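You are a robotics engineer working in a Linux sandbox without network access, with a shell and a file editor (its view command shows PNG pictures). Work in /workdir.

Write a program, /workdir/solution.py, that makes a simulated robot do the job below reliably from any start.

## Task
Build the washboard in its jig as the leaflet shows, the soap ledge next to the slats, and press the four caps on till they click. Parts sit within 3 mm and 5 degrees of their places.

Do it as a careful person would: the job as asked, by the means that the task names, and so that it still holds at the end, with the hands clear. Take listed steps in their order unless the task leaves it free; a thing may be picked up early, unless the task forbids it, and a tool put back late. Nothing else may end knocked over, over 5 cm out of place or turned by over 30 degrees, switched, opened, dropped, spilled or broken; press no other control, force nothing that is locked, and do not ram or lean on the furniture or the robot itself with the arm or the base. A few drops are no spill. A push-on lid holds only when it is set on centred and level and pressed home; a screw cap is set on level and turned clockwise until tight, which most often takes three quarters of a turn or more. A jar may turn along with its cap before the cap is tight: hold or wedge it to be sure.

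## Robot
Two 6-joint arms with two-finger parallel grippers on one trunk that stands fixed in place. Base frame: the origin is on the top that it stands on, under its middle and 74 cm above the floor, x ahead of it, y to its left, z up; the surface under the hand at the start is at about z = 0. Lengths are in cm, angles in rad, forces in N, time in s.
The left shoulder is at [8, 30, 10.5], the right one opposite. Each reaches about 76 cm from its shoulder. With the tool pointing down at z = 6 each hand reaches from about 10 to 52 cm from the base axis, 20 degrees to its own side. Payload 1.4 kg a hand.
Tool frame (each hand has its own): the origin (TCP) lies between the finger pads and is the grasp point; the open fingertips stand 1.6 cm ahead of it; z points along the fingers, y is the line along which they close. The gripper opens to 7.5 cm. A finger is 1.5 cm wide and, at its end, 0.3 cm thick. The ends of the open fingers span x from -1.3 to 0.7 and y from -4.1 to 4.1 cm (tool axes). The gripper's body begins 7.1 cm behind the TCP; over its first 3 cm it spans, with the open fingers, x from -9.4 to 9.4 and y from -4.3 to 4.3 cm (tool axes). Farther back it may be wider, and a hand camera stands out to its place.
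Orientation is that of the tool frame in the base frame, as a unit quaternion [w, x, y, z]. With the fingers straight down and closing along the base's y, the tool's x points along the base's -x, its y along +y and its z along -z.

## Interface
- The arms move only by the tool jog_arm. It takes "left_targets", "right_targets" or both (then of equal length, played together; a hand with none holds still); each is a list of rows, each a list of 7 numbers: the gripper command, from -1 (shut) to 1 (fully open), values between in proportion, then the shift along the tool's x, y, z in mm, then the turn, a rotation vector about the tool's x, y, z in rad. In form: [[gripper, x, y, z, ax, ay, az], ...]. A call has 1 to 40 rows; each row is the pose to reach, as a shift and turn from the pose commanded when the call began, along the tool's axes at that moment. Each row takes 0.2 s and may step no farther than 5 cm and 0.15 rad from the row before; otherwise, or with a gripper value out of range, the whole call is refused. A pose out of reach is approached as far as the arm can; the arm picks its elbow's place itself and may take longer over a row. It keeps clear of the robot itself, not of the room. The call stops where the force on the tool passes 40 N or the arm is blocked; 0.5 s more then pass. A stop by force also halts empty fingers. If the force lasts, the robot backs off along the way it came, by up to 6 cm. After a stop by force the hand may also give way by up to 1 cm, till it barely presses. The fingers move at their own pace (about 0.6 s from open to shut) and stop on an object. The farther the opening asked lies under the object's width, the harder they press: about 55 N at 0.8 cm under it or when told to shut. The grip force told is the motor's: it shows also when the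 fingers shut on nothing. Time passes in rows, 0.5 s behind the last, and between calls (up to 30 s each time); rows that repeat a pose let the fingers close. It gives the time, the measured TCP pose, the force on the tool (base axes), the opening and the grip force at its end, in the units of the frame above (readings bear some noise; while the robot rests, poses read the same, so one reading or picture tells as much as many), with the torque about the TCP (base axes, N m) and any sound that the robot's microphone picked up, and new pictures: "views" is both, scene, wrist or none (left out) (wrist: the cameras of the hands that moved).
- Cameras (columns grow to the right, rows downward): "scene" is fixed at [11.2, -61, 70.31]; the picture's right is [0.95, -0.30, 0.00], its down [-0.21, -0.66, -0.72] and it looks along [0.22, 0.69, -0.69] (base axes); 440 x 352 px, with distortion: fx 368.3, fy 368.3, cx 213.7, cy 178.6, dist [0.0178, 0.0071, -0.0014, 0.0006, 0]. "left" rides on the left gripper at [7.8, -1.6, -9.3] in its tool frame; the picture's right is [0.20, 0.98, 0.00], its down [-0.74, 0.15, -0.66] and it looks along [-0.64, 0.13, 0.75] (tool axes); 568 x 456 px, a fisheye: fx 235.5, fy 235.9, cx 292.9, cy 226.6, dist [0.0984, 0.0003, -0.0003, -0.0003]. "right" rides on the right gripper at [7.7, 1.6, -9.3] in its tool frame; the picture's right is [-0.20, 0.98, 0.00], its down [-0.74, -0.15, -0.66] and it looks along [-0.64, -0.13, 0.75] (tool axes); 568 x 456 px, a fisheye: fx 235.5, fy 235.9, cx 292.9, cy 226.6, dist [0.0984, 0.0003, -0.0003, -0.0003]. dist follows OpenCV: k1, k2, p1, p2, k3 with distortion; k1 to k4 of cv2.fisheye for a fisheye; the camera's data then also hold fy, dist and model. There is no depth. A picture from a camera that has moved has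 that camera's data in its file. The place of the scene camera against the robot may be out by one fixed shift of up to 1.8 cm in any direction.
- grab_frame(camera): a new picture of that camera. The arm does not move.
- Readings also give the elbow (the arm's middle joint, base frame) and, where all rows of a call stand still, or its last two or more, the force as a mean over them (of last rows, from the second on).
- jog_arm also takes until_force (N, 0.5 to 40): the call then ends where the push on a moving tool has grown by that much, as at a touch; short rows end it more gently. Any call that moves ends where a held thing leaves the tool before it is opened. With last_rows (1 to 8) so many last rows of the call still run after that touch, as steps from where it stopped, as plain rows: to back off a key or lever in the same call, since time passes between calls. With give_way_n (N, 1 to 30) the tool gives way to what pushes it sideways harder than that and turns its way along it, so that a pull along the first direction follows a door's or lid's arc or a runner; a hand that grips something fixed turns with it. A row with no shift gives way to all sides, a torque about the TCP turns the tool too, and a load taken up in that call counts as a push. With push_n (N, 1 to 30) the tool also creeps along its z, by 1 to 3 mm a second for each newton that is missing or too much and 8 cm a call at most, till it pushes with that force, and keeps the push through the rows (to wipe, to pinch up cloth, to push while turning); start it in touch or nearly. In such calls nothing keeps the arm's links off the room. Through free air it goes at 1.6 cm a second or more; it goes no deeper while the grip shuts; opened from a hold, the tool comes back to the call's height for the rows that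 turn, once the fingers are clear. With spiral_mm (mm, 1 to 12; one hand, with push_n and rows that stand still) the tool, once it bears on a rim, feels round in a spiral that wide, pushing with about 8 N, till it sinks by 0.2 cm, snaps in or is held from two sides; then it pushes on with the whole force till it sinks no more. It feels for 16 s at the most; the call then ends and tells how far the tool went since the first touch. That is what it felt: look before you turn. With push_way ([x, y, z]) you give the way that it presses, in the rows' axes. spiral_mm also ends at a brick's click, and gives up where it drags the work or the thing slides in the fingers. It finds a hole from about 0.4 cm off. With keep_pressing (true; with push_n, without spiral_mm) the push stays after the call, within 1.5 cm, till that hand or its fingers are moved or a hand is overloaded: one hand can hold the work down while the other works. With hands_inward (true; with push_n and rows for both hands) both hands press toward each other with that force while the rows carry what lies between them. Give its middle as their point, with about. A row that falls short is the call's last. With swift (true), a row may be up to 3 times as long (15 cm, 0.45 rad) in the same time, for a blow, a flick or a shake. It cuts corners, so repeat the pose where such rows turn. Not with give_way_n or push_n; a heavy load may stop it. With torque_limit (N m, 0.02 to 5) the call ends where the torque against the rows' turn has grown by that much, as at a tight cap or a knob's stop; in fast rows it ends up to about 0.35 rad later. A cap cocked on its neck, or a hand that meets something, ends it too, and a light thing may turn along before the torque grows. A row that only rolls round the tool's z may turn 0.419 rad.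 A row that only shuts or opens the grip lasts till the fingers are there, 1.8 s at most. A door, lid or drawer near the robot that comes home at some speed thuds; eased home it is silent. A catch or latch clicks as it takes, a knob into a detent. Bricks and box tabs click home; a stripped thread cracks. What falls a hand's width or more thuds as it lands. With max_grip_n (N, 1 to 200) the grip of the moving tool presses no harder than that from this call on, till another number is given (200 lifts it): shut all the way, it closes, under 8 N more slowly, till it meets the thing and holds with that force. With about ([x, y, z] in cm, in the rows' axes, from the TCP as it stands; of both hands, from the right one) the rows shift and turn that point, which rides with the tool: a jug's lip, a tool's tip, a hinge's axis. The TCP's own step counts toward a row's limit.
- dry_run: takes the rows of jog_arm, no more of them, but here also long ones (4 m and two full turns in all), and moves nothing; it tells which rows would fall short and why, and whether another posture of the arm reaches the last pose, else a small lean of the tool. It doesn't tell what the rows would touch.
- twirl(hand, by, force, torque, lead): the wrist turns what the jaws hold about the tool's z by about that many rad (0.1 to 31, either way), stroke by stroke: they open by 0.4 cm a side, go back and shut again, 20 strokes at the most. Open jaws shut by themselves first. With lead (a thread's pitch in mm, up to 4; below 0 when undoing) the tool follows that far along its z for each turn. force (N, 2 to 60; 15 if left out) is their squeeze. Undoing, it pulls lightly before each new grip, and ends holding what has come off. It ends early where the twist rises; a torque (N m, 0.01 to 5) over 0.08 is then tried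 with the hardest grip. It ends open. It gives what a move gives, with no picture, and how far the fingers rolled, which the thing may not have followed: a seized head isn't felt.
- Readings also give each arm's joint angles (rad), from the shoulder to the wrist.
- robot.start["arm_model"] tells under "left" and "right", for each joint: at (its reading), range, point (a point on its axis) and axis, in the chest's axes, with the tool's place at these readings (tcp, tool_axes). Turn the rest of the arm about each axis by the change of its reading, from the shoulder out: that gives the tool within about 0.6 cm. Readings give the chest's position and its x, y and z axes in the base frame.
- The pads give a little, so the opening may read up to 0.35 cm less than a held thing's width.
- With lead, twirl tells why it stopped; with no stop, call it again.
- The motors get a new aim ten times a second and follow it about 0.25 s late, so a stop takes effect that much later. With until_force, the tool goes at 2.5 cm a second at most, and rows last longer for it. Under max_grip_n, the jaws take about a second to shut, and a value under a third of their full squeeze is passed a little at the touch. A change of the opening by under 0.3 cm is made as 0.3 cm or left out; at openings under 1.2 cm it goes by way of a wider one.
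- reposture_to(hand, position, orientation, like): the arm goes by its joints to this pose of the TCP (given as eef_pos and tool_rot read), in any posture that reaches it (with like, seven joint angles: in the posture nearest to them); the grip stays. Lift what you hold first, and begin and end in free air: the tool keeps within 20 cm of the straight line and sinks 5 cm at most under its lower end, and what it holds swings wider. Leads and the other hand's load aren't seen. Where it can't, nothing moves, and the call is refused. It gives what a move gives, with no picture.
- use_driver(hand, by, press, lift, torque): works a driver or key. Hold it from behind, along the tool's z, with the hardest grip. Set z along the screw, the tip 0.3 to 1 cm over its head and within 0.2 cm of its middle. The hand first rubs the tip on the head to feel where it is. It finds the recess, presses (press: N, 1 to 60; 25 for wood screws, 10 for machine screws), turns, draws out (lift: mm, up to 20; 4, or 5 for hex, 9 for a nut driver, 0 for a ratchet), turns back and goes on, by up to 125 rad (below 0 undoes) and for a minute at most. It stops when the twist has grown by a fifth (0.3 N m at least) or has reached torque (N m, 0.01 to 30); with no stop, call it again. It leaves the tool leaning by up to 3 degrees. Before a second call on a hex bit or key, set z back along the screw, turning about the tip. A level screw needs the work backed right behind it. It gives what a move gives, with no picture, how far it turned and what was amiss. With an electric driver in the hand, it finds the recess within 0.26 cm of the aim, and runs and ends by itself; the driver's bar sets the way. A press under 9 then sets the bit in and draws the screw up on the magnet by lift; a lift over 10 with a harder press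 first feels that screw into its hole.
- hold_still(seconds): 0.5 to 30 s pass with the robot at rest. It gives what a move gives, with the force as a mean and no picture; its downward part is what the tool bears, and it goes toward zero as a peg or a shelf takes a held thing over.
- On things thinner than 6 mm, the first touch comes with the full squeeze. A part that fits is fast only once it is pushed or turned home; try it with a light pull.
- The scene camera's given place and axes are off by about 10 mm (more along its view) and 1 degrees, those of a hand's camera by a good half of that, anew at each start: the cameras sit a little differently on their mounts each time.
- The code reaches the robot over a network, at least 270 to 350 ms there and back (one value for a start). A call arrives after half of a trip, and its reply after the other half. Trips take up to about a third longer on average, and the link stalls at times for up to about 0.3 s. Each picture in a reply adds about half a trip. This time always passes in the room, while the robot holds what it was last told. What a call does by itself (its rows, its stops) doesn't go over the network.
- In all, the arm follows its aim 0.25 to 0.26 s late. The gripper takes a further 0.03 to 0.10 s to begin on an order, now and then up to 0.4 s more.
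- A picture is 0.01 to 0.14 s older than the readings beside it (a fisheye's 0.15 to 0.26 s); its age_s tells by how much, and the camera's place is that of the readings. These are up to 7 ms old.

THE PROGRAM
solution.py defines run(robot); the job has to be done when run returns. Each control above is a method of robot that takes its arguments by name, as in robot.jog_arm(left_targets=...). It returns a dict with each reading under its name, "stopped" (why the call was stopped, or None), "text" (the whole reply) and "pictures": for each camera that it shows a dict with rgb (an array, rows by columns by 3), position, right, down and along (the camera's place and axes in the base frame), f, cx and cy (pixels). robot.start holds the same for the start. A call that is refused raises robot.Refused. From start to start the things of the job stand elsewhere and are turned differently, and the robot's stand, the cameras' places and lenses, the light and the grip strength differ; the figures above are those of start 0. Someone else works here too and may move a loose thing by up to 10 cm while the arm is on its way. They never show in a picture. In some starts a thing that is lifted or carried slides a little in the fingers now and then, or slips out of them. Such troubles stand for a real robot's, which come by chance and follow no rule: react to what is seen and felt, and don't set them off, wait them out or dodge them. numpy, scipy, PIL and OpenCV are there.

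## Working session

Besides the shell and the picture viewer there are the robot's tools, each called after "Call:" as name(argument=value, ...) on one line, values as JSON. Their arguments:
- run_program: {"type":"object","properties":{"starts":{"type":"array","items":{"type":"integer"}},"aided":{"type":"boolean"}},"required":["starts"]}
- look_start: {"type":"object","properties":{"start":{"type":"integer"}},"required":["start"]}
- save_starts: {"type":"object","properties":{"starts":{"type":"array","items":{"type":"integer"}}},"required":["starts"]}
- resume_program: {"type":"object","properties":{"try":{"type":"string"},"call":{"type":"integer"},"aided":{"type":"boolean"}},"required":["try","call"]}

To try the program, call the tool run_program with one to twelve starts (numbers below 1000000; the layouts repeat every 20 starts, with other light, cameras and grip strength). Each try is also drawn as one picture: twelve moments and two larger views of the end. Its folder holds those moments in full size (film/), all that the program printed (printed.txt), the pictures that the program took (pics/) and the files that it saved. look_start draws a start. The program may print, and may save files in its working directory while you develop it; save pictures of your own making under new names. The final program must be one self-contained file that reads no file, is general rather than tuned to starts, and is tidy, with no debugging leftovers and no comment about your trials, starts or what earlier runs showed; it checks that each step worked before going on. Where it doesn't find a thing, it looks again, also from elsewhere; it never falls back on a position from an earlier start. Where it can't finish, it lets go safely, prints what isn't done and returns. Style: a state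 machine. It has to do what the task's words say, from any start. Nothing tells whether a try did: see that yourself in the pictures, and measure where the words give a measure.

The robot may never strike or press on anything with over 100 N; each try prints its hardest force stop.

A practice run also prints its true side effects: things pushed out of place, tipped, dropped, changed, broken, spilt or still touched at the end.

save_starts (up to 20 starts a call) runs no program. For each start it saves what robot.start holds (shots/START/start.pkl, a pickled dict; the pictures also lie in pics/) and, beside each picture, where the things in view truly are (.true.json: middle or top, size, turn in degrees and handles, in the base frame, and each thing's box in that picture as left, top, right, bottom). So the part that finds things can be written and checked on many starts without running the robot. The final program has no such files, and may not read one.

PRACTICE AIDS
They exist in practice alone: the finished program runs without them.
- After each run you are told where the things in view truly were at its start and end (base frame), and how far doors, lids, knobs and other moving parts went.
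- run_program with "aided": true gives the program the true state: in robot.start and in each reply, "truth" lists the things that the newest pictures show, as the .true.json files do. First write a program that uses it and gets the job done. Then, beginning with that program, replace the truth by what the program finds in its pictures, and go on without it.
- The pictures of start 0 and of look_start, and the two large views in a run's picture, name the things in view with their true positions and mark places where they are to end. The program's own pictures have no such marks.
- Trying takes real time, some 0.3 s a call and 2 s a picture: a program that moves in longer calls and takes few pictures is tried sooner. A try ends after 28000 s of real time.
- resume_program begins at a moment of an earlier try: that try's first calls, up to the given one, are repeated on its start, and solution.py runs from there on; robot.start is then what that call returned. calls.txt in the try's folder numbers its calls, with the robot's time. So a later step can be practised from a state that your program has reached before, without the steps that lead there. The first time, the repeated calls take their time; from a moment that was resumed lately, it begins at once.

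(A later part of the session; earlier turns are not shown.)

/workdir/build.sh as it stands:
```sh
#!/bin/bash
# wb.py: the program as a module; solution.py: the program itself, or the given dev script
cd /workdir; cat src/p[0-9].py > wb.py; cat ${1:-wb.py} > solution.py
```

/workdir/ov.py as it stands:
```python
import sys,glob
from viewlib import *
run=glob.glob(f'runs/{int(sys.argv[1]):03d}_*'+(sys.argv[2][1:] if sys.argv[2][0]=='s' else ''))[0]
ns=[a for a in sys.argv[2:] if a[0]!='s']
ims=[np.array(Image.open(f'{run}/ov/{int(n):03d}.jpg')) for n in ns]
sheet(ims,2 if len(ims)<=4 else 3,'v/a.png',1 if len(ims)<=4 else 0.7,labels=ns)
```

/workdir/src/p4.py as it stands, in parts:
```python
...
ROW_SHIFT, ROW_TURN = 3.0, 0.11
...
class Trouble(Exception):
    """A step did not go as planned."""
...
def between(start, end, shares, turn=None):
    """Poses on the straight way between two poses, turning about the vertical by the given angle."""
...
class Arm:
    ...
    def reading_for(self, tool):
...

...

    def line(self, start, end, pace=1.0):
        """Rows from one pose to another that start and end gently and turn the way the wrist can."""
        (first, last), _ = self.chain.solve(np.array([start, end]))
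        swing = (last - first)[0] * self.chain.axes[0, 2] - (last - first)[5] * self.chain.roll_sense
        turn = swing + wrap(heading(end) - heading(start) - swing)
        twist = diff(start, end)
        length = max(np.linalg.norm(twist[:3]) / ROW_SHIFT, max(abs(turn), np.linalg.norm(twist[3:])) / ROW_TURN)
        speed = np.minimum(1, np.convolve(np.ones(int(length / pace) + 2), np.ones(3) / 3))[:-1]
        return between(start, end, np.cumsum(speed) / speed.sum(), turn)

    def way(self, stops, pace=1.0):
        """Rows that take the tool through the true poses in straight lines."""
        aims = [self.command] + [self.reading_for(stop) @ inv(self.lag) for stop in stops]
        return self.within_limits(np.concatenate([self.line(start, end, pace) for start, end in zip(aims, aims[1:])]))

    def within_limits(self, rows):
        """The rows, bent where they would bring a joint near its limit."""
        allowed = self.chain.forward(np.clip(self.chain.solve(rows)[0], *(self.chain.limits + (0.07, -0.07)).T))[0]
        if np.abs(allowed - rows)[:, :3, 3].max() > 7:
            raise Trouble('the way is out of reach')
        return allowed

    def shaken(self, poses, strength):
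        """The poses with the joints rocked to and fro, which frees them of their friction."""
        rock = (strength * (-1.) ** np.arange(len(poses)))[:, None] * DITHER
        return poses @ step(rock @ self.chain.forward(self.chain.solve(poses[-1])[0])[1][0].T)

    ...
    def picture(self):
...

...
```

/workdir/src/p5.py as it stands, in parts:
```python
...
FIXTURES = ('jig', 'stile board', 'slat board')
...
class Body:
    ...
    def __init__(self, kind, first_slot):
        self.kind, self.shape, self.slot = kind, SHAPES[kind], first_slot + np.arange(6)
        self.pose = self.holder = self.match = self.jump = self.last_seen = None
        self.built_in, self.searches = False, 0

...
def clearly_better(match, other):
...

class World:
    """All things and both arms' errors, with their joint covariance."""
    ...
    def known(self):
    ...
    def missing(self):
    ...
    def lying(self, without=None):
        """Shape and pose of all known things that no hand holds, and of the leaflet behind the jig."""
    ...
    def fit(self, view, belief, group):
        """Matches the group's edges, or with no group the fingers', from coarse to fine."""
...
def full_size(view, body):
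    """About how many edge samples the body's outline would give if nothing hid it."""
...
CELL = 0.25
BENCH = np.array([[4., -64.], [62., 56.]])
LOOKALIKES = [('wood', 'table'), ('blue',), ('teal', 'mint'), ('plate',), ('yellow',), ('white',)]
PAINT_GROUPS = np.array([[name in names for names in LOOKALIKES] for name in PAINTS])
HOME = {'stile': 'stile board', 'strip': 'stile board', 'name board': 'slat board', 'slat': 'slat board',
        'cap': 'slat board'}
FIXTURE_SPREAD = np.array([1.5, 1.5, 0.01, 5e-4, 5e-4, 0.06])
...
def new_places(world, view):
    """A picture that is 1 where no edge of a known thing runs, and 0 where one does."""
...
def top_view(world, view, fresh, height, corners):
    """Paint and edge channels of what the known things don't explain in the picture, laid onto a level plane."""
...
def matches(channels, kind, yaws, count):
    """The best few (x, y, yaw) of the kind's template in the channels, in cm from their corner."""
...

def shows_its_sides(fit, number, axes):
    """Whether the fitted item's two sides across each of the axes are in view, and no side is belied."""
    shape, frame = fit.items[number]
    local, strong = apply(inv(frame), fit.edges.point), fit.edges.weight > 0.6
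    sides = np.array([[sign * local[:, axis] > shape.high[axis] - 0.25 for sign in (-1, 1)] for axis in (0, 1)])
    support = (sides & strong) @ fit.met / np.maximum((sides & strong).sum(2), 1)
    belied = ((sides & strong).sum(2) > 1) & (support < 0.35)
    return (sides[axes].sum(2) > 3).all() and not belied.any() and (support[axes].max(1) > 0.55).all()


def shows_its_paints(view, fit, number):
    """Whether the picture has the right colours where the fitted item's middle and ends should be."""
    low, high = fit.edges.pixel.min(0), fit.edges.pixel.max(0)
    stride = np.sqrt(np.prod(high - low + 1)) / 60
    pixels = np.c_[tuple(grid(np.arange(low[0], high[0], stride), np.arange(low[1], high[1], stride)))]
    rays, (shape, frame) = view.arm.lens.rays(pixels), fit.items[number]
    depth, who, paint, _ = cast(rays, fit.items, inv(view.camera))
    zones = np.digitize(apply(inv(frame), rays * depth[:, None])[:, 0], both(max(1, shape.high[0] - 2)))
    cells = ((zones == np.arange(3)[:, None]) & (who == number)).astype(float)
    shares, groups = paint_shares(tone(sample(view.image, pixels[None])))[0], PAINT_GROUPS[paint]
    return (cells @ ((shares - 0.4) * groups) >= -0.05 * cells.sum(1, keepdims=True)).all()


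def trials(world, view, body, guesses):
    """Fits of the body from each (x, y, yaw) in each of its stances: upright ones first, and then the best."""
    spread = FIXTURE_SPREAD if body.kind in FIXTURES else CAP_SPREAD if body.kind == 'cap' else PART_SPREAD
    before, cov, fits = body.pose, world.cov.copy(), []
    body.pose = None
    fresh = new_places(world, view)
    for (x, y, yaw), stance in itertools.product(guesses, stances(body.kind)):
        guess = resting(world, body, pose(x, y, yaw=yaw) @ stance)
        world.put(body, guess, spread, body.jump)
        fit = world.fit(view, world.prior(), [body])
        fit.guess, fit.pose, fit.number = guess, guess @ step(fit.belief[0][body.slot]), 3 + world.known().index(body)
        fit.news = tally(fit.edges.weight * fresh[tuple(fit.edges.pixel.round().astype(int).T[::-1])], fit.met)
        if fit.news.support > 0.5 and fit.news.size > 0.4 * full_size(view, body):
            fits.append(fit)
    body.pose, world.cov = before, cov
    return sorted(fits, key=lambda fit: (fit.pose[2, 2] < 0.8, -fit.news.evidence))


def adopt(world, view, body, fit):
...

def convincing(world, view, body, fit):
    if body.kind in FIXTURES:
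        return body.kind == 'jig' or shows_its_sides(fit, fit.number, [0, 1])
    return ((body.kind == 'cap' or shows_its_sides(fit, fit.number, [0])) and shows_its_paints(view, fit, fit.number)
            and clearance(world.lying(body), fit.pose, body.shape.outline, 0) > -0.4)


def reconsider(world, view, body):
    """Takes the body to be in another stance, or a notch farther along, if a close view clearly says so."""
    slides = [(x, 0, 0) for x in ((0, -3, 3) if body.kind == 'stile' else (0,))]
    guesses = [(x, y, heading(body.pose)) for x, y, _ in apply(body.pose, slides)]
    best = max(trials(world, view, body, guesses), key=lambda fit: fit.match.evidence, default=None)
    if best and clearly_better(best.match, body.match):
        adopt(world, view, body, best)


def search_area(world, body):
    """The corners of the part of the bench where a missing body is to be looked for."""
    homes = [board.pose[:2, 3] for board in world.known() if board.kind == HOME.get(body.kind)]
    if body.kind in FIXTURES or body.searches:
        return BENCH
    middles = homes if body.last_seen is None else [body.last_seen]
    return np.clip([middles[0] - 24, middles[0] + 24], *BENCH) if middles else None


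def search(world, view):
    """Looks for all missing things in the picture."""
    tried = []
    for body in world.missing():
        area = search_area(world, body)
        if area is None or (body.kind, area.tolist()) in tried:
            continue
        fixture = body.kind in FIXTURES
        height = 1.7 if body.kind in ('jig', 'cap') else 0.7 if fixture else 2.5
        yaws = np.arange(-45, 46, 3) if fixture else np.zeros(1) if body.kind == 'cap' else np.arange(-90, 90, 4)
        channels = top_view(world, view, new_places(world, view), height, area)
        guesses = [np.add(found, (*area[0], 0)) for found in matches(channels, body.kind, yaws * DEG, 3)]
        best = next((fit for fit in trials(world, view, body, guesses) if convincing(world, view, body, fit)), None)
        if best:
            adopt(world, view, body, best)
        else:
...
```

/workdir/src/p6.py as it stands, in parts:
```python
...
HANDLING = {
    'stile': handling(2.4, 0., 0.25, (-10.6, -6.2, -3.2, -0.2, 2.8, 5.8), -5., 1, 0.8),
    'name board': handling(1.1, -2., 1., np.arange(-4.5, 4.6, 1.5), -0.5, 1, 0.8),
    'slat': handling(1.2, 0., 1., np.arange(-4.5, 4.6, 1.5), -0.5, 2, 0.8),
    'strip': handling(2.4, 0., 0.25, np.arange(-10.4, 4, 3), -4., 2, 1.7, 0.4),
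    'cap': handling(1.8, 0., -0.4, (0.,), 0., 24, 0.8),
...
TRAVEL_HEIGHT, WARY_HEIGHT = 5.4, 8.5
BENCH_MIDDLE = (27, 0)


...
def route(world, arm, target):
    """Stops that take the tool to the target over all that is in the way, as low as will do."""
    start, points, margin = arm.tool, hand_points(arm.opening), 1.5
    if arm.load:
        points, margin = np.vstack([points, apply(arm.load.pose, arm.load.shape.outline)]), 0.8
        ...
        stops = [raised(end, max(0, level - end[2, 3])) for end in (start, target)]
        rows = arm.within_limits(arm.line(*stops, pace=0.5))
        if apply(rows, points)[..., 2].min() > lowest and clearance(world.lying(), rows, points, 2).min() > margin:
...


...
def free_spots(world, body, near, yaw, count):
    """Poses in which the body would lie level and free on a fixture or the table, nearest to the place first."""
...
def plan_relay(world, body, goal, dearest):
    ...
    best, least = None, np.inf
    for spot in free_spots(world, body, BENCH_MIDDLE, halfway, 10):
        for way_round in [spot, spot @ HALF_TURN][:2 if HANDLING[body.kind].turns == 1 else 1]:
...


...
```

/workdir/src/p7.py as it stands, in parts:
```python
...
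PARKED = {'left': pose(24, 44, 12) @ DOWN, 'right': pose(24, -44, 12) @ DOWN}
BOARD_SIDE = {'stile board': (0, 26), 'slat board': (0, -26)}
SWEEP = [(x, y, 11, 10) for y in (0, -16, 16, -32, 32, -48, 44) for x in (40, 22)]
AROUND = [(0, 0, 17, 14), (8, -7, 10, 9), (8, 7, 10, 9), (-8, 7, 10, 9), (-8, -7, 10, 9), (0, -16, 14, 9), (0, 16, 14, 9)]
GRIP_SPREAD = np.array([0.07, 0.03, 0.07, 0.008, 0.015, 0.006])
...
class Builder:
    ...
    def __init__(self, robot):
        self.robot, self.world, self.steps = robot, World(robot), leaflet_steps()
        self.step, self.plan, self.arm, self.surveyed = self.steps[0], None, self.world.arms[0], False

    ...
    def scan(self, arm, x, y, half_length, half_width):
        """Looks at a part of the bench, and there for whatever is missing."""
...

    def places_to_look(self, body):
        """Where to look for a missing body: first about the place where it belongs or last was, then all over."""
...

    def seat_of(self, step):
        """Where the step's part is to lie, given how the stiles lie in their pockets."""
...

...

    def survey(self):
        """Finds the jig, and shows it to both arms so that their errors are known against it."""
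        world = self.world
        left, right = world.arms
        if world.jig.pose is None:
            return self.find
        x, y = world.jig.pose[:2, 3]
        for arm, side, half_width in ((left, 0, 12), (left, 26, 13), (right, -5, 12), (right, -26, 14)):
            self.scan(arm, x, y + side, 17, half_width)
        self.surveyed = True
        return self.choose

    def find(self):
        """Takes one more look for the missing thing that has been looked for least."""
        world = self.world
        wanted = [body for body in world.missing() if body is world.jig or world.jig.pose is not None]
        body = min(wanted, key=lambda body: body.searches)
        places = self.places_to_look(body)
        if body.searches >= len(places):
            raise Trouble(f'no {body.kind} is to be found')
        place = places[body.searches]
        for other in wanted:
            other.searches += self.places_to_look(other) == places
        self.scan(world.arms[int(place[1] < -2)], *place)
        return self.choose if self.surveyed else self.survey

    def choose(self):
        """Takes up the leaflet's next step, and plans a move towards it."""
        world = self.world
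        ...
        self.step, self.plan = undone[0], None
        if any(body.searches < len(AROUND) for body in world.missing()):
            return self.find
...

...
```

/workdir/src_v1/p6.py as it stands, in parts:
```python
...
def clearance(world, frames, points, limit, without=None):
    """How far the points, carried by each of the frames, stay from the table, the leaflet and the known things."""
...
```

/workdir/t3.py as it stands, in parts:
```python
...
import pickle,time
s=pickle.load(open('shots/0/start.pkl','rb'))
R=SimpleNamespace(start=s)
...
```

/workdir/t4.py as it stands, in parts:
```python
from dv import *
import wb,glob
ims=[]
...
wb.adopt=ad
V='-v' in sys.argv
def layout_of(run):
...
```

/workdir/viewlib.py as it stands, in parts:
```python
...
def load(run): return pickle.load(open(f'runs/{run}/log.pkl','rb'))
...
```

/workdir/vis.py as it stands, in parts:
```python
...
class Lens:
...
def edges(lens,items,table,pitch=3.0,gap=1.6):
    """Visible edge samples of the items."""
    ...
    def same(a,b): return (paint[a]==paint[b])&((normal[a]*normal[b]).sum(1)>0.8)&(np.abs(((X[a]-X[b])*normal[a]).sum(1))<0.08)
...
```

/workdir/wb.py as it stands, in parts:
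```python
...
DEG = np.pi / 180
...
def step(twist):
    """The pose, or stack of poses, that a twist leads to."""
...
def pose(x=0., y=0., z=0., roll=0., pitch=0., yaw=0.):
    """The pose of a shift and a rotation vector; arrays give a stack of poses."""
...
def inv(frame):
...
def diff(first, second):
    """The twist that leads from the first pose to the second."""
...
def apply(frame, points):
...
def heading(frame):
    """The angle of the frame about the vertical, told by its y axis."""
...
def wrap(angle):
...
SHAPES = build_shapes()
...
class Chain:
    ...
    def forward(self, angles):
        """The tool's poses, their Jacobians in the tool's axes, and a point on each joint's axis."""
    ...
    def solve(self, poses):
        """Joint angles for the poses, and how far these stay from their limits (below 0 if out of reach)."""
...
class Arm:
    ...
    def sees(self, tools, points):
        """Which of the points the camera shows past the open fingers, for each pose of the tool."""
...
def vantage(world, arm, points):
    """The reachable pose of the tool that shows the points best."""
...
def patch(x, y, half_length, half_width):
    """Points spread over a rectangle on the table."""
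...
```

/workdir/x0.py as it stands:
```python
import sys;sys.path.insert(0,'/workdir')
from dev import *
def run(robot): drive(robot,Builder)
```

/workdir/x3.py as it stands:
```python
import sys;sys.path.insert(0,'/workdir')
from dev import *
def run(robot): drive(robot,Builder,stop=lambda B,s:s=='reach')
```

Call:
run_program(starts=[0,1,2])

```text
start 0: the program ran to its end; ended at 288 s after 74 calls; force stops 0; side effects: none; picture: runs/012_start0/film.png
truly, at the start (base frame, cm): notched stile middle [33.6, 33.1, 3.3], turned -87.0 degrees; cover strip middle [38.1, 37.3, 2.1], turned -88.0 degrees; notched stile middle [38.7, 21.7, 3.3], turned -88.0 degrees; cover strip middle [38.5, 26.9, 2.1], turned -88.0 degrees; ribbed slat middle [26.2, -20.0, 2.4], turned -90.0 degrees; ribbed slat middle [30.6, -20.0, 2.4], turned -90.0 degrees; ribbed slat middle [35.0, -20.0, 2.4], turned -90.0 degrees; ribbed slat middle [39.4, -20.0, 2.4], turned -90.0 degrees; ribbed slat middle [43.8, -20.0, 2.4], turned -90.0 degrees; name board middle [50.1, -20.0, 2.4], turned -90.0 degrees; stud cap middle [27.8, -32.8, 1.6], turned 90.0 degrees; stud cap middle [32.8, -32.8, 1.6], turned 90.0 degrees; stud cap middle [41.0, -33.9, 1.6], turned 92.0 degrees; stud cap middle [44.9, -32.8, 1.6], turned 86.0 degrees; stile board middle [38.4, 29.5, 0.8], turned -88.0 degrees; slat board middle [38.8, -23.0, 0.8], turned -90.0 degrees
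truly, at the end (base frame, cm): notched stile middle [33.6, 33.1, 3.3], turned -87.0 degrees; cover strip middle [38.1, 37.3, 2.1], turned -88.0 degrees; notched stile middle [38.7, 21.7, 3.3], turned -88.0 degrees; cover strip middle [38.5, 26.9, 2.1], turned -88.0 degrees; ribbed slat middle [26.2, -20.0, 2.4], turned -90.0 degrees; ribbed slat middle [30.6, -20.0, 2.4], turned -90.0 degrees; ribbed slat middle [35.0, -20.0, 2.4], turned -90.0 degrees; ribbed slat middle [39.4, -20.0, 2.4], turned -90.0 degrees; ribbed slat middle [43.8, -20.0, 2.4], turned -90.0 degrees; name board middle [50.1, -20.0, 2.4], turned -90.0 degrees; stud cap middle [27.8, -32.8, 1.6], turned 90.0 degrees; stud cap middle [32.8, -32.8, 1.6], turned 90.0 degrees; stud cap middle [41.0, -33.9, 1.6], turned 92.0 degrees; stud cap middle [44.9, -32.8, 1.6], turned 86.0 degrees; teal t-shirt middle [32.2, -59.9, 3.5], its own corners (two of the hem, then the upper outer ends) [[34.7, -65.9, 0.1], [29.9, -60.8, 0.1], [33.3, -49.3, 0.1], [36.1, -57.5, 0.1]], the middle of its top edge [34.3, -58.3, 7.7], 17% lying open; slat board middle [38.8, -23.0, 0.8], turned -90.0 degrees

start 1: the program ran to its end; ended at 292 s after 88 calls; force stops 0; side effects: none; picture: runs/012_start1/film.png
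truly, at the start (base frame, cm): notched stile middle [36.2, 20.9, 3.3], turned -93.0 degrees; cover strip middle [36.5, 26.0, 2.1], turned -93.0 degrees; notched stile middle [35.6, 10.5, 3.3], turned -93.0 degrees; cover strip middle [35.9, 15.7, 2.1], turned -93.0 degrees; ribbed slat middle [25.5, -28.9, 2.4], turned -93.0 degrees; ribbed slat middle [29.9, -29.1, 2.4], turned -93.0 degrees; ribbed slat middle [34.3, -29.4, 2.4], turned -93.0 degrees; ribbed slat middle [38.7, -29.6, 2.4], turned -93.0 degrees; ribbed slat middle [43.1, -29.8, 2.4], turned -93.0 degrees; name board middle [49.4, -30.2, 2.4], turned -93.0 degrees; stud cap middle [26.5, -41.8, 1.6], turned 87.0 degrees; stud cap middle [31.5, -42.0, 1.6], turned 87.0 degrees; stud cap middle [35.5, -41.2, 1.6], turned -38.0 degrees; stud cap middle [44.3, -49.6, 0.9], turned 143.0 degrees; stile board middle [36.1, 18.3, 0.8], turned -93.0 degrees; teal t-shirt middle [32.2, -69.9, 3.5], its own corners (two of the hem, then the upper outer ends) [[34.7, -75.9, 0.1], [29.9, -70.8, 0.1], [33.3, -59.3, 0.1], [36.1, -67.5, 0.1]], the middle of its top edge [34.3, -68.3, 7.7], 17% lying open
truly, at the end (base frame, cm): notched stile middle [36.2, 20.9, 3.3], turned -93.0 degrees; cover strip middle [36.5, 26.0, 2.1], turned -93.0 degrees; notched stile middle [35.6, 10.5, 3.3], turned -93.0 degrees; cover strip middle [35.9, 15.7, 2.1], turned -93.0 degrees; ribbed slat middle [25.5, -28.9, 2.4], turned -93.0 degrees; ribbed slat middle [29.9, -29.1, 2.4], turned -93.0 degrees; ribbed slat middle [34.3, -29.4, 2.4], turned -93.0 degrees; ribbed slat middle [38.7, -29.6, 2.4], turned -93.0 degrees; ribbed slat middle [43.1, -29.8, 2.4], turned -93.0 degrees; name board middle [49.4, -30.2, 2.4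], turned -93.0 degrees; stud cap middle [26.5, -41.8, 1.6], turned 87.0 degrees; stud cap middle [31.5, -42.0, 1.6], turned 87.0 degrees; stud cap middle [35.5, -41.2, 1.6], turned -38.0 degrees; stud cap middle [44.3, -49.6, 0.9], turned 143.0 degrees; stile board middle [36.1, 18.3, 0.8], turned -93.0 degrees; slat board middle [38.0, -32.6, 0.8], turned -93.0 degrees

start 2: the program ran to its end; ended at 223 s after 65 calls; force stops 0; side effects: none; picture: runs/012_start2/film.png
truly, at the start (base frame, cm): notched stile middle [27.5, 23.7, 3.3], turned 86.0 degrees; cover strip middle [36.9, 28.7, 2.1], turned -90.0 degrees; notched stile middle [36.9, 13.1, 3.3], turned -90.0 degrees; cover strip middle [36.9, 18.3, 2.1], turned -90.0 degrees; ribbed slat middle [26.2, -30.0, 2.4], turned -90.0 degrees; ribbed slat middle [30.6, -30.0, 2.4], turned -90.0 degrees; ribbed slat middle [35.0, -30.0, 2.4], turned -90.0 degrees; ribbed slat middle [39.4, -30.0, 2.4], turned -90.0 degrees; ribbed slat middle [43.8, -30.0, 2.4], turned -90.0 degrees; name board middle [50.1, -30.0, 2.4], turned -90.0 degrees; stud cap middle [27.8, -42.8, 1.6], turned 90.0 degrees; stud cap middle [32.8, -42.8, 1.6], turned 90.0 degrees; stud cap middle [37.8, -42.8, 1.6], turned 90.0 degrees; stud cap middle [42.8, -42.8, 1.6], turned 90.0 degrees; slat board middle [38.8, -33.0, 0.8], turned -90.0 degrees; stile board middle [36.9, 20.9, 0.8], turned -90.0 degrees
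truly, at the end (base frame, cm): notched stile middle [27.5, 23.7, 3.3], turned 86.0 degrees; cover strip middle [36.9, 28.7, 2.1], turned -90.0 degrees; notched stile middle [36.9, 13.1, 3.3], turned -90.0 degrees; cover strip middle [36.9, 18.3, 2.1], turned -90.0 degrees; ribbed slat middle [26.2, -30.0, 2.4], turned -90.0 degrees; ribbed slat middle [30.6, -30.0, 2.4], turned -90.0 degrees; ribbed slat middle [35.0, -30.0, 2.4], turned -90.0 degrees; ribbed slat middle [39.4, -30.0, 2.4], turned -90.0 degrees; ribbed slat middle [43.8, -30.0, 2.4], turned -90.0 degrees; name board middle [50.1, -30.0, 2.4], turned -90.0 degrees; stud cap middle [27.8, -42.8, 1.6], turned 90.0 degrees; stud cap middle [32.8, -42.8, 1.6], turned 90.0 degrees; stud cap middle [37.8, -42.8, 1.6], turned 90.0 degrees; stud cap middle [42.8, -42.8, 1.6], turned 90.0 degrees; slat board middle [38.8, -33.0, 0.8], turned -90.0 degrees; stile board middle [36.9, 20.9, 0.8], turned -90.0 degrees
```

```bash
cd /workdir && cut -c1-150 runs/012_start0/dev.txt; echo; cut -c1-150 runs/012_start2/dev.txt
```

```text
survey 0 
find 0 
   look 3 l 
   found jig [38.3  2.8  0.  -0.   0.   0.7] n418 s0.77
survey 3 
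   look 5 l 
   look 7 l 
   found stile board [38.3 29.1  0.  -0.  -0.   0.9] n577 s0.59
   found strip [38.4 26.5  1.6  0.1  0.2  1. ] n170 s0.84
   found strip [38.1 36.9  1.6 -0.3  0.1  1.1] n190 s0.75
   found stile [38.4 21.3  1.6 -1.5 -0.1  1.2] n272 s0.74
   look 12 r 
   look 14 r 
choose 14 cpu 15
find 14 
   look 16 r 
choose 16 cpu 16
find 16 
   look 20 l 
choose 20 cpu 22
find 20 
   look 22 l 
   found slat [35.9 33.   1.2 -0.1  3.3  2. ] n60 s0.73
choose 22 cpu 29
find 22 
   look 27 r 
   found cap [ 39.5 -34.4   0.9  -0.    0.    0. ] n17 s0.67
   found cap [ 31.1 -33.2   0.9  -0.   -0.    0. ] n15 s0.53
choose 27 cpu 38
find 27 
   look 29 r 
choose 29 cpu 44
find 29 
   look 34 l 
choose 34 cpu 51
find 34 
   look 39 r 
choose 39 cpu 57
find 39 
   look 44 l 
choose 44 cpu 64
find 44 
   look 46 l 
   found cap [10.  22.1  1.2  0.  90.   0. ] n12 s0.53
choose 46 cpu 71
find 46 
   LOSE cap [10.  22.2  1.2 -0.  90.   0. ] n13 s0.24
   look 50 r 
   found slat [ 34.7 -20.6   0.1   3.3   0.4 -90.9] n98 s0.58
   found slat [ 37.8 -20.1   1.9   0.9   9.9  80.4] n96 s0.60
   found cap [ 26.2 -33.    0.9   0.    0.   -0. ] n26 s0.57
choose 50 cpu 81
find 50 
   TROUBLE the right stile, find: no view of the place
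recover 51 
choose 53 cpu 81
find 53 
   look 55 l 
choose 55 cpu 89
find 55 
   look 57 l 
choose 57 cpu 95
find 57 
   look 59 l 
choose 59 cpu 102
find 59 
   look 61 l 
   found stile [33.1 33.3  2.8 -0.5  3.4  0.7] n142 s0.56
choose 61 cpu 109
find 61 
   look 63 l 
choose 63 cpu 115
find 63 
   LOSE slat [ 34.6 -20.6   0.1   3.3   0.8 -90.9] n96 s0.08
   look 68 r 
   found slat board [ 37.6 -23.8   0.   -0.    0.   -1.3] n324 s0.61
   found cap [ 43.6 -33.7   1.5   0.   -0.   -0. ] n28 s0.81
choose 68 cpu 121
find 68 
   look 70 r 
   found name board [ 48.9 -20.6   1.6  -0.3   0.  -90.9] n96 s0.80
   found slat [ 33.8 -20.3   1.6  -0.2   0.2 -91.1] n100 s0.85
   found slat [ 29.3 -20.2   1.5  -0.6  -0.3 -91. ] n87 s0.86
choose 70 cpu 127
find 70 
   look 72 r 
choose 72 cpu 129
find 72 
   look 74 r 
   found slat [ 24.8 -20.    1.3  -2.6   0.7 -91.3] n112 s0.62
choose 74 cpu 131
== the right stile left seat at [38.3 21.4  1.6 -0.5  0.   1.1] cost 0.8 grip [-6.3  0.   1.9  0.  -8.  -0. ] t 287.2
reach 74 cpu 131

survey 0 
find 0 
   look 3 l 
   found jig [38.1 -7.3  0.   0.   0.  -2.9] n486 s0.78
survey 3 
   look 5 l 
   look 7 l 
   found stile board [37.9 20.6 -0.   0.  -0.  -0.4] n532 s0.66
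   found strip [37.9 17.9  1.6 -0.1  0.4 -0.5] n169 s0.84
   found strip [37.9 28.3  1.6 -0.3 -0.4 -0.7] n194 s0.79
   found stile [37.8 12.7  1.5 -1.4 -0.  -0.5] n253 s0.72
   look 12 r 
   TROUBLE the right stile, survey: the way is out of reach
recover 12 
survey 14 
   look 18 l 
   look 20 l 
   look 25 r 
   look 27 r 
choose 27 cpu 22
find 27 
   look 29 r 
choose 29 cpu 24
find 29 
   look 33 l 
choose 33 cpu 29
find 33 
   look 35 l 
   found slat [34.4 23.   1.1 -0.8  3.  -4.3] n105 s0.82
choose 35 cpu 36
find 35 
   look 40 r 
   found slat board [ 39.4 -33.8   0.   -0.   -0.   -0.2] n481 s0.52
   found slat [ 40.  -30.8   1.5  -0.3   0.4 -90.6] n64 s0.78
   found slat [ 35.6 -30.8   1.5   0.8   0.  -90.4] n136 s0.56
   found slat [ 44.5 -29.    1.7   0.2   3.6 -90.3] n79 s0.75
   found cap [ 28.3 -43.6   1.5  -0.   -0.    0. ] n28 s0.87
   found cap [ 33.3 -43.6   1.5  -0.   -0.   -0. ] n24 s0.87
   found cap [ 38.4 -43.6   1.9   0.    0.   -0. ] n26 s0.77
   found cap [ 43.3 -43.6   1.9  -0.    0.   -0. ] n15 s0.80
choose 40 cpu 53
find 40 
   look 42 r 
choose 42 cpu 58
find 42 
   look 47 l 
choose 47 cpu 64
find 47 
   look 52 r 
   found name board [ 50.8 -30.9   1.6   4.2   1.6  88.9] n226 s0.58
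   found slat [ 31.1 -30.7   1.6   0.5  -0.1 -90.6] n98 s0.74
choose 52 cpu 69
find 52 
   look 57 l 
choose 57 cpu 71
find 57 
   look 59 l 
choose 59 cpu 73
find 59 
   look 61 l 
choose 61 cpu 75
find 61 
   look 63 l 
choose 63 cpu 77
find 63 
   look 65 l 
choose 65 cpu 79
== the right stile right seat at [38.  12.5  1.7 -0.6  0.  -0.6] cost 1.3 grip [ -6.8   0.    2.    0.  -24.   -0. ] t 222.4
reach 65 cpu 80
```

```bash
cd /workdir && python ov.py 12 s0 7 12 14 16 20 22
```

```text
(no output)
```

View /workdir/v/a.png

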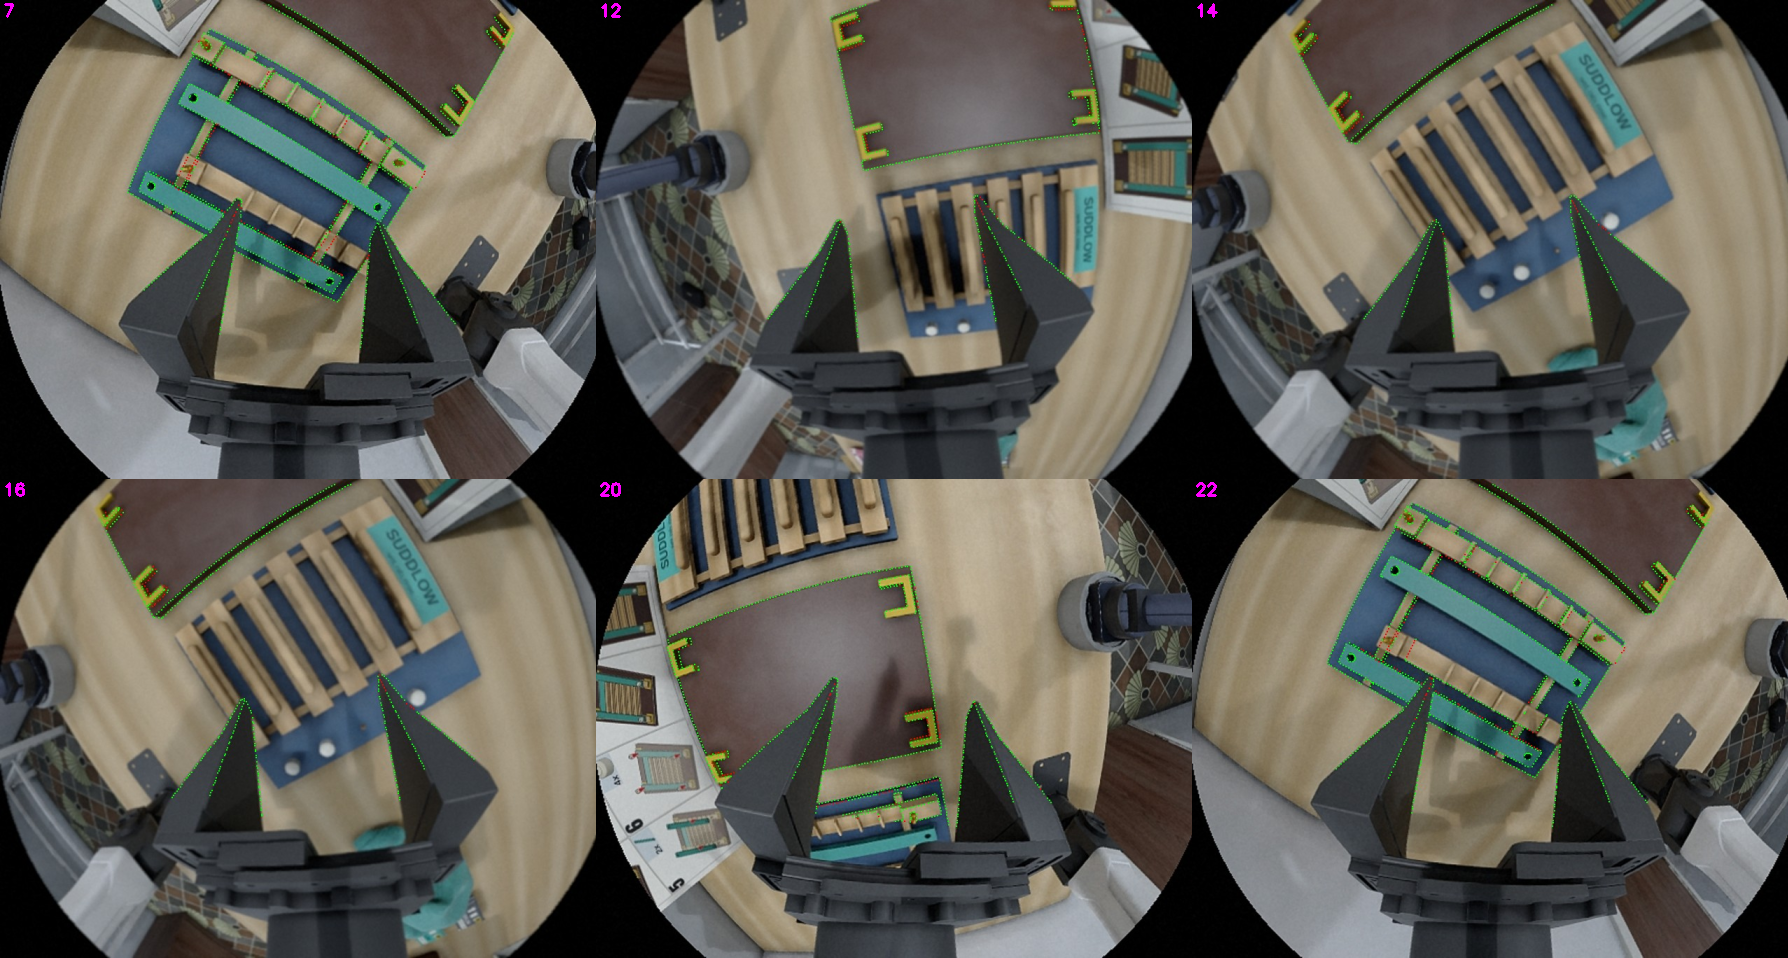

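```bash
cd /workdir && python - <<'E'
p=open('src/p5.py').read()
a=p.index("def shows_its_sides");b=p.index("def shows_its_paints")
p=p[:a]+'''def shows_an_end(fit):
    """Whether the picture bears out one of the fitted part's ends and belies neither."""
    shape, frame = fit.items[fit.number]
    along = apply(inv(frame), fit.edges.point)[:, 0]
    ends = (np.array([-along, along]) > shape.high[0] - 0.25) & (fit.edges.weight > 0.6)
    support = (ends @ fit.met / np.maximum(ends.sum(1), 1))[ends.sum(1) > 1]
    return support.max(initial=0) > 0.55 and support.min() > 0.35


'''+p[b:]
p=p.replace("def shows_its_paints(view, fit, number):","def shows_its_paints(view, fit):").replace("fit.items[number]\n    depth, who","fit.items[fit.number]\n    depth, who").replace("(who == number)).astype","(who == fit.number)).astype")
p=p.replace("        fit.guess, fit.pose, fit.number = guess, guess @ step(fit.belief[0][body.slot]), 3 + world.known().index(body)\n",
"        fit.kind, fit.number = body.kind, 3 + world.known().index(body)\n        fit.guess, fit.pose = guess, guess @ step(fit.belief[0][body.slot])\n")
p=p.replace("in each of its stances: upright ones first, and then the best.","in each of its stances, as far as the picture bears them out.")
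p=p.replace("    return sorted(fits, key=lambda fit: (fit.pose[2, 2] < 0.8, -fit.news.evidence))","    return sorted(fits, key=rank)")
p=p.replace("def trials(","def rank(fit):\n    return fit.pose[2, 2] < 0.8, -fit.news.evidence\n\n\ndef trials(")
a=p.index("def convincing")
p=p[:a]+'''def convincing(world, view, body, fit):
    if body.kind in FIXTURES:
        return fit.news.size > 0.7 * full_size(view, body)
    return ((body.kind == 'cap' or shows_an_end(fit)) and shows_its_paints(view, fit)
            and clearance(world.lying(body), fit.pose, body.shape.outline, 0) > -0.4)


def overlap(fit, other):
    """Whether two fitted things lie one over the other."""
    spine = np.linspace(-0.9, 0.9, 21)[:, None] * (SHAPES[fit.kind].high[0], 0, 0)
    local = apply(inv(other.pose) @ fit.pose, spine)
    return (np.abs(local[:, :2]) < SHAPES[other.kind].high[:2]).all(1).any()


def nearby(kind, frame):
    """The frame's (x, y, yaw), and for a stile also those a notch farther along."""
    slides = [(x, 0, 0) for x in ((0, -3, 3) if kind == 'stile' else (0,))]
    return [(x, y, heading(frame)) for x, y, _ in apply(frame, slides)]


def reconsider(world, view, body):
    """Takes the body to be in another stance, or a notch farther along, if a close view clearly says so."""
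    fits = trials(world, view, body, nearby(body.kind, body.pose))
    best = max(fits, key=lambda fit: fit.match.evidence, default=None)
    if best and clearly_better(best.match, body.match):
        adopt(world, view, body, best)


def expected_place(world, body):
    """Where a missing body was last seen, else where it belongs; None while that can't be told."""
    if body.last_seen is not None or body is world.jig:
        return BENCH_MIDDLE if body.last_seen is None else body.last_seen
    kind, offset = HOME[body.kind]
    return next((home.pose[:2, 3] + offset for home in world.known() if home.kind == kind), None)


def sightings(world, view, body):
    """Places (x, y, yaw) where the picture may show the missing body."""
    middle, fixture = expected_place(world, body), body.kind in FIXTURES
    if middle is None:
        return []
    area = BENCH if body.searches >= NEAR_SEARCHES else np.clip([middle - 24, middle + 24], *BENCH)
    height = 1.7 if body.kind in ('jig', 'cap') else 0.7 if fixture else 2.5
    yaws = np.arange(-45, 46, 3) if fixture else np.zeros(1) if body.kind == 'cap' else np.arange(-90, 90, 4)
    channels = top_view(world, view, new_places(world, view), height, area)
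    count = 2 + sum(other.kind == body.kind for other in world.missing())
    return [np.add(found, (*area[0], 0)) for found in matches(channels, body.kind, yaws * DEG, count)]


def search(world, view):
    """Looks for all missing things in the picture. Where two fit the same place, only the better one counts."""
    for kinds in (FIXTURES[:1], FIXTURES[1:], HANDLING):
        sought = {body.kind: body for body in world.missing()[::-1] if body.kind in kinds}
        rivals = sorted((fit for body in sought.values() for fit in trials(world, view, body, sightings(world, view, body))),
                        key=rank)
        for number, rival in enumerate(rivals):
            body = next((body for body in world.missing() if body.kind == rival.kind), None)
            if body and not any(overlap(rival, better) for better in rivals[:number]):
                fits = trials(world, view, body, nearby(body.kind, rival.pose))
                if fits and convincing(world, view, body, fits[0]):
                    adopt(world, view, body, fits[0])
'''
p=p.replace('''HOME = {'stile': 'stile board', 'strip': 'stile board', 'name board': 'slat board', 'slat': 'slat board',
        'cap': 'slat board'}''','''HOME = {'stile board': ('jig', (0, 26)), 'stile': ('stile board', 0), 'strip': ('stile board', 0),
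        'slat board': ('jig', (0, -26)), 'name board': ('slat board', (5, 3)), 'slat': ('slat board', (0, 3)),
        'cap': ('slat board', (0, -8))}
NEAR_SEARCHES = 7''').replace("BENCH = np.array([[4., -64.], [62., 56.]])","BENCH = np.array([[4., -64.], [62., 56.]])\nBENCH_MIDDLE = np.array([33., 0.])")
open('src/p5.py','w').write(p)
p=open('src/p6.py').read()
p=p.replace("BENCH_MIDDLE = (27, 0)\n","HANDOVER = (27, 0)\n").replace("free_spots(world, body, BENCH_MIDDLE,","free_spots(world, body, HANDOVER,")
p=p.replace("rows = arm.within_limits(arm.line(*stops, pace=0.5))","rows = arm.line(*stops, pace=0.5)")
open('src/p6.py','w').write(p)
p=open('src/p4.py').read()
a=p.index("    def line(");b=p.index("    def shaken")
p=p[:a]+'''    def line(self, start, end, pace=1.0):
        """Rows from one pose to another that start and end gently: straight if the arm can, else by its joints."""
        chain, samples = self.chain, np.linspace(0, 1, 21)
        first, last = np.clip(chain.solve(np.array([start, end]))[0], *(chain.limits + (0.06, -0.06)).T)
        swing = (last - first)[0] * chain.axes[0, 2] - (last - first)[5] * chain.roll_sense
        turn = swing + wrap(heading(end) - heading(start) - swing)
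        straight = chain.solve(between(start, end, samples, turn))[1].min() > 0.06

        def path(shares):
            if straight:
                return between(start, end, shares, turn)
            return chain.forward(first + shares[:, None] * (last - first))[0]

        poses = path(samples)
        if np.abs(poses[-1] - end)[:3, 3].max() > 7:
            raise Trouble('the place is out of reach')
        strides = np.linalg.norm(diff(poses[:-1], poses[1:]).reshape(-1, 2, 3), axis=2) / (ROW_SHIFT, ROW_TURN)
        speed = np.convolve(np.ones(int(len(strides) * strides.max() / pace) + 2), np.ones(3))[:-1]
        return path(np.cumsum(speed) / speed.sum())

    def way(self, stops, pace=1.0):
        """Rows that take the tool through the true poses."""
        aims = [self.command] + [self.reading_for(stop) @ inv(self.lag) for stop in stops]
        return np.concatenate([self.line(start, end, pace) for start, end in zip(aims, aims[1:])])

'''+p[b:]
open('src/p4.py','w').write(p)
p=open('src/p7.py').read()
a=p.index("    def places_to_look");b=p.index("    def seat_of")
p=p[:a]+p[b:]
p=p.replace("BOARD_SIDE = {'stile board': (0, 26), 'slat board': (0, -26)}\n","")
a=p.index("    def survey");b=p.index("    def choose")
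p=p[:a]+'''    def survey(self):
        """Shows the jig to each arm, so that its errors are known against it, and then the board on its side."""
        world = self.world
        for arm, board in zip(world.arms, world.bodies[1:3]):
            if world.jig.pose is None:
                return self.find
            if not board.searches:
                if arm.last_look is arm.first_read:
                    self.scan(arm, *world.jig.pose[:2, 3], 17, 12)
                self.scan(arm, *expected_place(world, board), 17, 14)
                board.searches = 1
        return self.choose

    def find(self):
        """Takes one more look for a missing thing: first about the place where it is expected, then all over."""
        world = self.world
        places = {body: [(*expected_place(world, body) + offset, *size) for offset, size in AROUND] + SWEEP
                  for body in world.missing() if expected_place(world, body) is not None}
        body = min(places, key=lambda body: body.searches // NEAR_SEARCHES)
        if body.searches >= len(places[body]):
            raise Trouble(f'no {body.kind} is to be found')
        place = places[body][body.searches]
        self.scan(world.arms[int(place[1] < -2)], *place)
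        for other in places:
            other.searches += places[other] == places[body]
        return self.survey

'''+p[b:]
p=p.replace("AROUND = [(0, 0, 17, 14), (8, -7, 10, 9), (8, 7, 10, 9), (-8, 7, 10, 9), (-8, -7, 10, 9), (0, -16, 14, 9), (0, 16, 14, 9)]",
"AROUND = [((0, 0), (18, 9)), ((-8, 0), (14, 11)), ((8, 0), (14, 11)), ((0, -8), (16, 9)), ((0, 8), (16, 9)),\n          ((0, -16), (14, 9)), ((0, 16), (14, 9))]")
p=p.replace("return self.choose if self.surveyed else self.survey","return self.survey").replace(", self.arm, self.surveyed = self.steps[0], None, self.world.arms[0], False",", self.arm = self.steps[0], None, self.world.arms[0]")
p=p.replace("if any(body.searches < len(AROUND) for body in world.missing()):","if any(body.searches < NEAR_SEARCHES and expected_place(world, body) is not None for body in world.missing()):")
p=p.replace("if arm.last_look is arm.first_read:","if not arm.errors.any():")
open('src/p7.py','w').write(p)
t=open('t4.py').read()
t=t.replace("range(6)","range(N)").replace("V='-v' in sys.argv","V='-v' in sys.argv;N=int(os.environ.get('N',6))").replace("import wb,glob","import wb,glob,os")
open('t4.py','w').write(t)
E
./build.sh x3.py; N=5 python t4.py 012_start0 012_start1 012_start2 -v
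```

```text
look left Traceback (most recent call last):
  File "/workdir/t4.py", line 20, in <module>
    search(W,view);ims.append(overlay(W,view,1))
    ~~~~~~^^^^^^^^
  File "/workdir/wb.py", line 1050, in search
    if fits and convincing(world, view, body, fits[0]):
                ~~~~~~~~~~^^^^^^^^^^^^^^^^^^^^^^^^^^^^
  File "/workdir/wb.py", line 993, in convincing
    return fit.news.size > 0.7 * full_size(view, body)
                                 ~~~~~~~~~^^^^^^^^^^^^
  File "/workdir/wb.py", line 810, in full_size
    distance = np.linalg.norm((view.camera - body.pose)[:3, 3])
                               ~~~~~~~~~~~~^~~~~~~~~~~
TypeError: unsupported operand type(s) for -: 'float' and 'NoneType'
```

```bash
cd /workdir && python - <<'E'
p=open('src/p5.py').read()
p=p.replace("        if fit.news.support > 0.5 and fit.news.size > 0.4 * full_size(view, body):","        fit.shown = fit.news.size / full_size(view, body)\n        if fit.news.support > 0.5 and fit.shown > 0.4:")
p=p.replace("return fit.news.size > 0.7 * full_size(view, body)","return fit.shown > 0.7")
open('src/p5.py','w').write(p)
E
./build.sh x3.py; N=5 python t4.py 012_start0 012_start1 012_start2 -v | cut -c1-220
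```

```text
look left 
     jig [38.4   2.93  0.   -0.    0.    1.07] (417, 1.58, 0.78)
     slat board [ 39.53 -22.95  -0.    -0.     0.     1.77] (421, 1.88, 0.53)
     slat [ 40.65 -19.58   1.48  -1.     0.7  -86.69] (80, 0.92, 0.75)
     slat [ 44.58 -19.57   1.69  -0.77  -0.83 -88.44] (64, 0.77, 0.77)
look left jig:434/0.80 slat board:244/0.59 slat:8/0.83 slat:1/0.80
     stile board [37.94 29.98 -0.    0.    0.    3.42] (195, 0.97, 0.65)
     stile [38.62 22.18  1.57  0.66  0.04  3.25] (155, 1.13, 0.75)
     strip [38.24 27.29  1.56  0.13  0.11  3.17] (92, 0.77, 0.74)
look left jig:274/0.76 stile board:476/0.69 strip:188/0.84 stile:299/0.74
     stile [33.44 33.65  1.64  1.07  0.28  3.37] (160, 0.95, 0.78)
     strip [37.93 37.84  1.6  -0.12  0.05  2.87] (190, 1.24, 0.75)
look right jig:322/0.70 slat board:314/0.49 slat:30/0.84 slat:68/0.73
     name board [ 50.7  -19.39   1.5    0.34  -0.43 -89.02] (76, 0.82, 0.82)
     slat [ 26.58 -19.71   1.6    0.1   -0.18 -88.99] (76, 0.85, 0.8)
     slat [ 31.04 -19.62   1.76  -0.57   0.57 -89.18] (71, 0.77, 0.78)
     slat [ 35.43 -19.58   1.68   0.2    0.2  -89.19] (53, 0.58, 0.83)
     cap [ 28.43 -32.31   1.46  -0.    -0.     0.  ] (14, 0.99, 0.72)
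look right jig:279/0.73 slat board:246/0.80 name board:122/0.78 slat:110/0.85 slat:99/0.86 slat:90/0.60 slat:105/0.79 slat:80/0.85 cap:25/0.59
     cap [ 45.54 -32.26   1.5    0.    -0.     0.  ] (18, 0.96, 0.81)
     cap [ 33.52 -32.27   1.95  -0.    -0.     0.  ] (19, 1.0, 0.66)
012_start0 22s min vis 0.58 sup 0.53 ['cap'] ['cap off [-0.05  0.38 -0.18 -3.14  0.02 -0.  ] ([ 28.43 -32.41   1.42  -0.01  -0.01   0.  ])', 'cap off [-3.97 -0.52 -0.1   0.    0.    3.09] ([ 45.53 -32.26   1.5    0.    -
look left 
     jig [38.13 -7.8  -0.   -0.   -0.   -0.17] (447, 2.1, 0.62)
     stile board [35.79 17.46  0.   -0.   -0.   -3.75] (540, 2.05, 0.58)
     slat board [ 37.48 -33.71   0.     0.    -0.    -3.35] (198, 1.31, 0.53)
     stile [35.47 20.19  1.6   1.13 -0.14 -2.99] (291, 1.82, 0.75)
     stile [34.77  9.77  1.67 -0.11  0.05 -3.01] (192, 1.15, 0.75)
     strip [35.82 25.43  1.42  0.72 -0.34 -3.44] (168, 1.22, 0.68)
     strip [35.22 14.95  1.52 -0.02 -0.07 -3.25] (94, 0.62, 0.8)
look left jig:485/0.76 stile board:177/0.50 slat board:63/0.70 strip:70/0.79 strip:133/0.80 stile:187/0.71 stile:200/0.63
look left jig:220/0.76 stile board:383/0.77 strip:178/0.83 strip:189/0.80 stile:266/0.80 stile:350/0.66
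look right jig:343/0.71 slat board:378/0.43
     slat [ 24.81 -29.45   1.49   0.09  -0.01  87.15] (81, 0.78, 0.86)
     slat [ 29.23 -29.65   1.66   0.03  -0.84  86.89] (94, 0.89, 0.79)
     name board [ 48.71 -30.69   1.52  -0.57   0.39 -92.89] (80, 0.79, 0.84)
     cap [ 34.75 -41.65   1.5    0.     0.    -0.  ] (14, 0.88, 0.87)
     cap [  25.7   -42.22    1.68   -0.     89.99 -119.99] (21, 1.32, 0.51)
     cap [ 30.83 -42.38   1.56  -0.    89.99 -29.99] (15, 0.94, 0.7)
look left jig:482/0.76 stile board:117/0.73 slat board:127/0.73 strip:44/0.77 strip:132/0.75 name board:24/0.69 stile:185/0.68 stile:191/0.64
012_start1 21s min vis 0.62 sup 0.51 ['slat', 'slat', 'slat', 'cap'] ['stile off [-0.71  0.71 -0.03  0.02 -0.   -0.01] ([35.56 20.37  1.6   1.25 -0.11 -3.56])', 'strip off [-0.69  0.89 -0.18  0.03 -0.   -0.01] ([35.91 25
look left 
     jig [38.29 -7.29  0.    0.    0.   -2.71] (485, 1.87, 0.78)
     slat board [ 39.49 -33.43  -0.    -0.     0.    -2.61] (149, 0.8, 0.69)
look left jig:486/0.77 slat board:169/0.63
look left jig:204/0.70
     stile board [37.91 20.39 -0.    0.   -0.   -0.82] (531, 1.95, 0.66)
     stile [37.95 12.52  1.52 -1.7   0.03 -0.68] (248, 1.51, 0.71)
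     strip [38.14 28.15  1.65 -0.7   0.05 -0.73] (193, 1.28, 0.79)
     strip [37.99 17.79  1.6  -0.12  0.29 -0.76] (168, 1.07, 0.84)
look right jig:425/0.74 slat board:269/0.57
     slat [ 31.09 -30.29   1.63   0.14  -0.13 -90.68] (76, 0.75, 0.81)
     slat [ 26.68 -30.28   1.46  -0.32  -0.32 -90.56] (69, 0.69, 0.82)
     name board [ 51.14 -30.62   1.62   1.06   1.51  89.59] (118, 1.21, 0.63)
look left jig:517/0.73 stile board:129/0.55 slat board:341/0.57 strip:10/0.74 name board:101/0.52 stile:134/0.79 slat:18/0.73 slat:10/0.76
012_start2 21s min vis 0.69 sup 0.63 ['stile', 'slat', 'slat', 'slat', 'cap', 'cap', 'cap', 'cap'] ['stile off [-10.13  10.33   0.03   0.     0.03  -3.07] ([37.96 12.65  1.65 -1.1   0.09 -0.57])', 'slat off [ 0.44 -4.42 
```

```bash
cd /workdir && python - <<'E'
p=open('src/p5.py').read()
p=p.replace('''    """The frame's (x, y, yaw), and for a stile also those a notch farther along."""
    slides = [(x, 0, 0) for x in ((0, -3, 3) if kind == 'stile' else (0,))]
    return [(x, y, heading(frame)) for x, y, _ in apply(frame, slides)]''','''    """The frame's (x, y, yaw), and those of the shifted places at which this kind of part looks much the same."""
    return [(x, y, heading(frame)) for x, y, _ in apply(frame, [(0, 0, 0)] + LIKELY_SHIFTS.get(kind, []))]''')
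p=p.replace("NEAR_SEARCHES = 7","NEAR_SEARCHES = 7\nLIKELY_SHIFTS = {'stile': [(-3, 0, 0), (3, 0, 0)], 'name board': [(0, 1.4, 0)]}")
p=p.replace("in another stance, or a notch farther along, if","in another stance, or a little way off, if")
open('src/p5.py','w').write(p)
E
./build.sh x0.py; N=5 python t4.py 012_start2 -v | grep name | cut -c1-150; python - <<'E'
from dv import *
W=World(SimpleNamespace(start=pickle.load(open('shots/0/start.pkl','rb'))))
for pl in SWEEP+[(38,-50,14,9),(46,-45,14,11),(46,37,14,11),(20,30,14,11),(38,50,14,9)]:
    a=W.arms[int(pl[1]<-2)]
    try: T=vantage(W,a,patch(*pl));print(pl,'%.2f'%a.sees(T[None],patch(*pl)).mean(),end='; ')
    except Trouble: print(pl,'NONE',end='; ')
E
```

```text
     name board [ 51.14 -30.62   1.62   1.06   1.51  89.59] (118, 1.21, 0.63)
look left jig:517/0.73 stile board:129/0.55 slat board:341/0.57 strip:10/0.74 name board:101/0.52 stile:134/0.79 slat:18/0.73 slat:10/0.76
012_start2 22s min vis 0.69 sup 0.63 ['stile', 'slat', 'slat', 'slat', 'cap', 'cap', 'cap', 'cap'] ['stile off [-10.13  10.33   0.03   0.     0.03  -3
(40, 0, 11, 10) 0.96; (22, 0, 11, 10) 0.98; (40, -16, 11, 10) 1.00; (22, -16, 11, 10) 0.96; (40, 16, 11, 10) 1.00; (22, 16, 11, 10) 0.96; (40, -32, 11, 10) 0.98; (22, -32, 11, 10) 0.98; (40, 32, 11, 10) 0.98; (22, 32, 11, 10) 0.90; (40, -48, 11, 10) 1.00; (22, -48, 11, 10) 0.98; (40, 44, 11, 10) 1.00; (22, 44, 11, 10) 0.98; (38, -50, 14, 9) 1.00; (46, -45, 14, 11) 1.00; (46, 37, 14, 11) 1.00; (20, 30, 14, 11) 0.92; (38, 50, 14, 9) 1.00; 
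```

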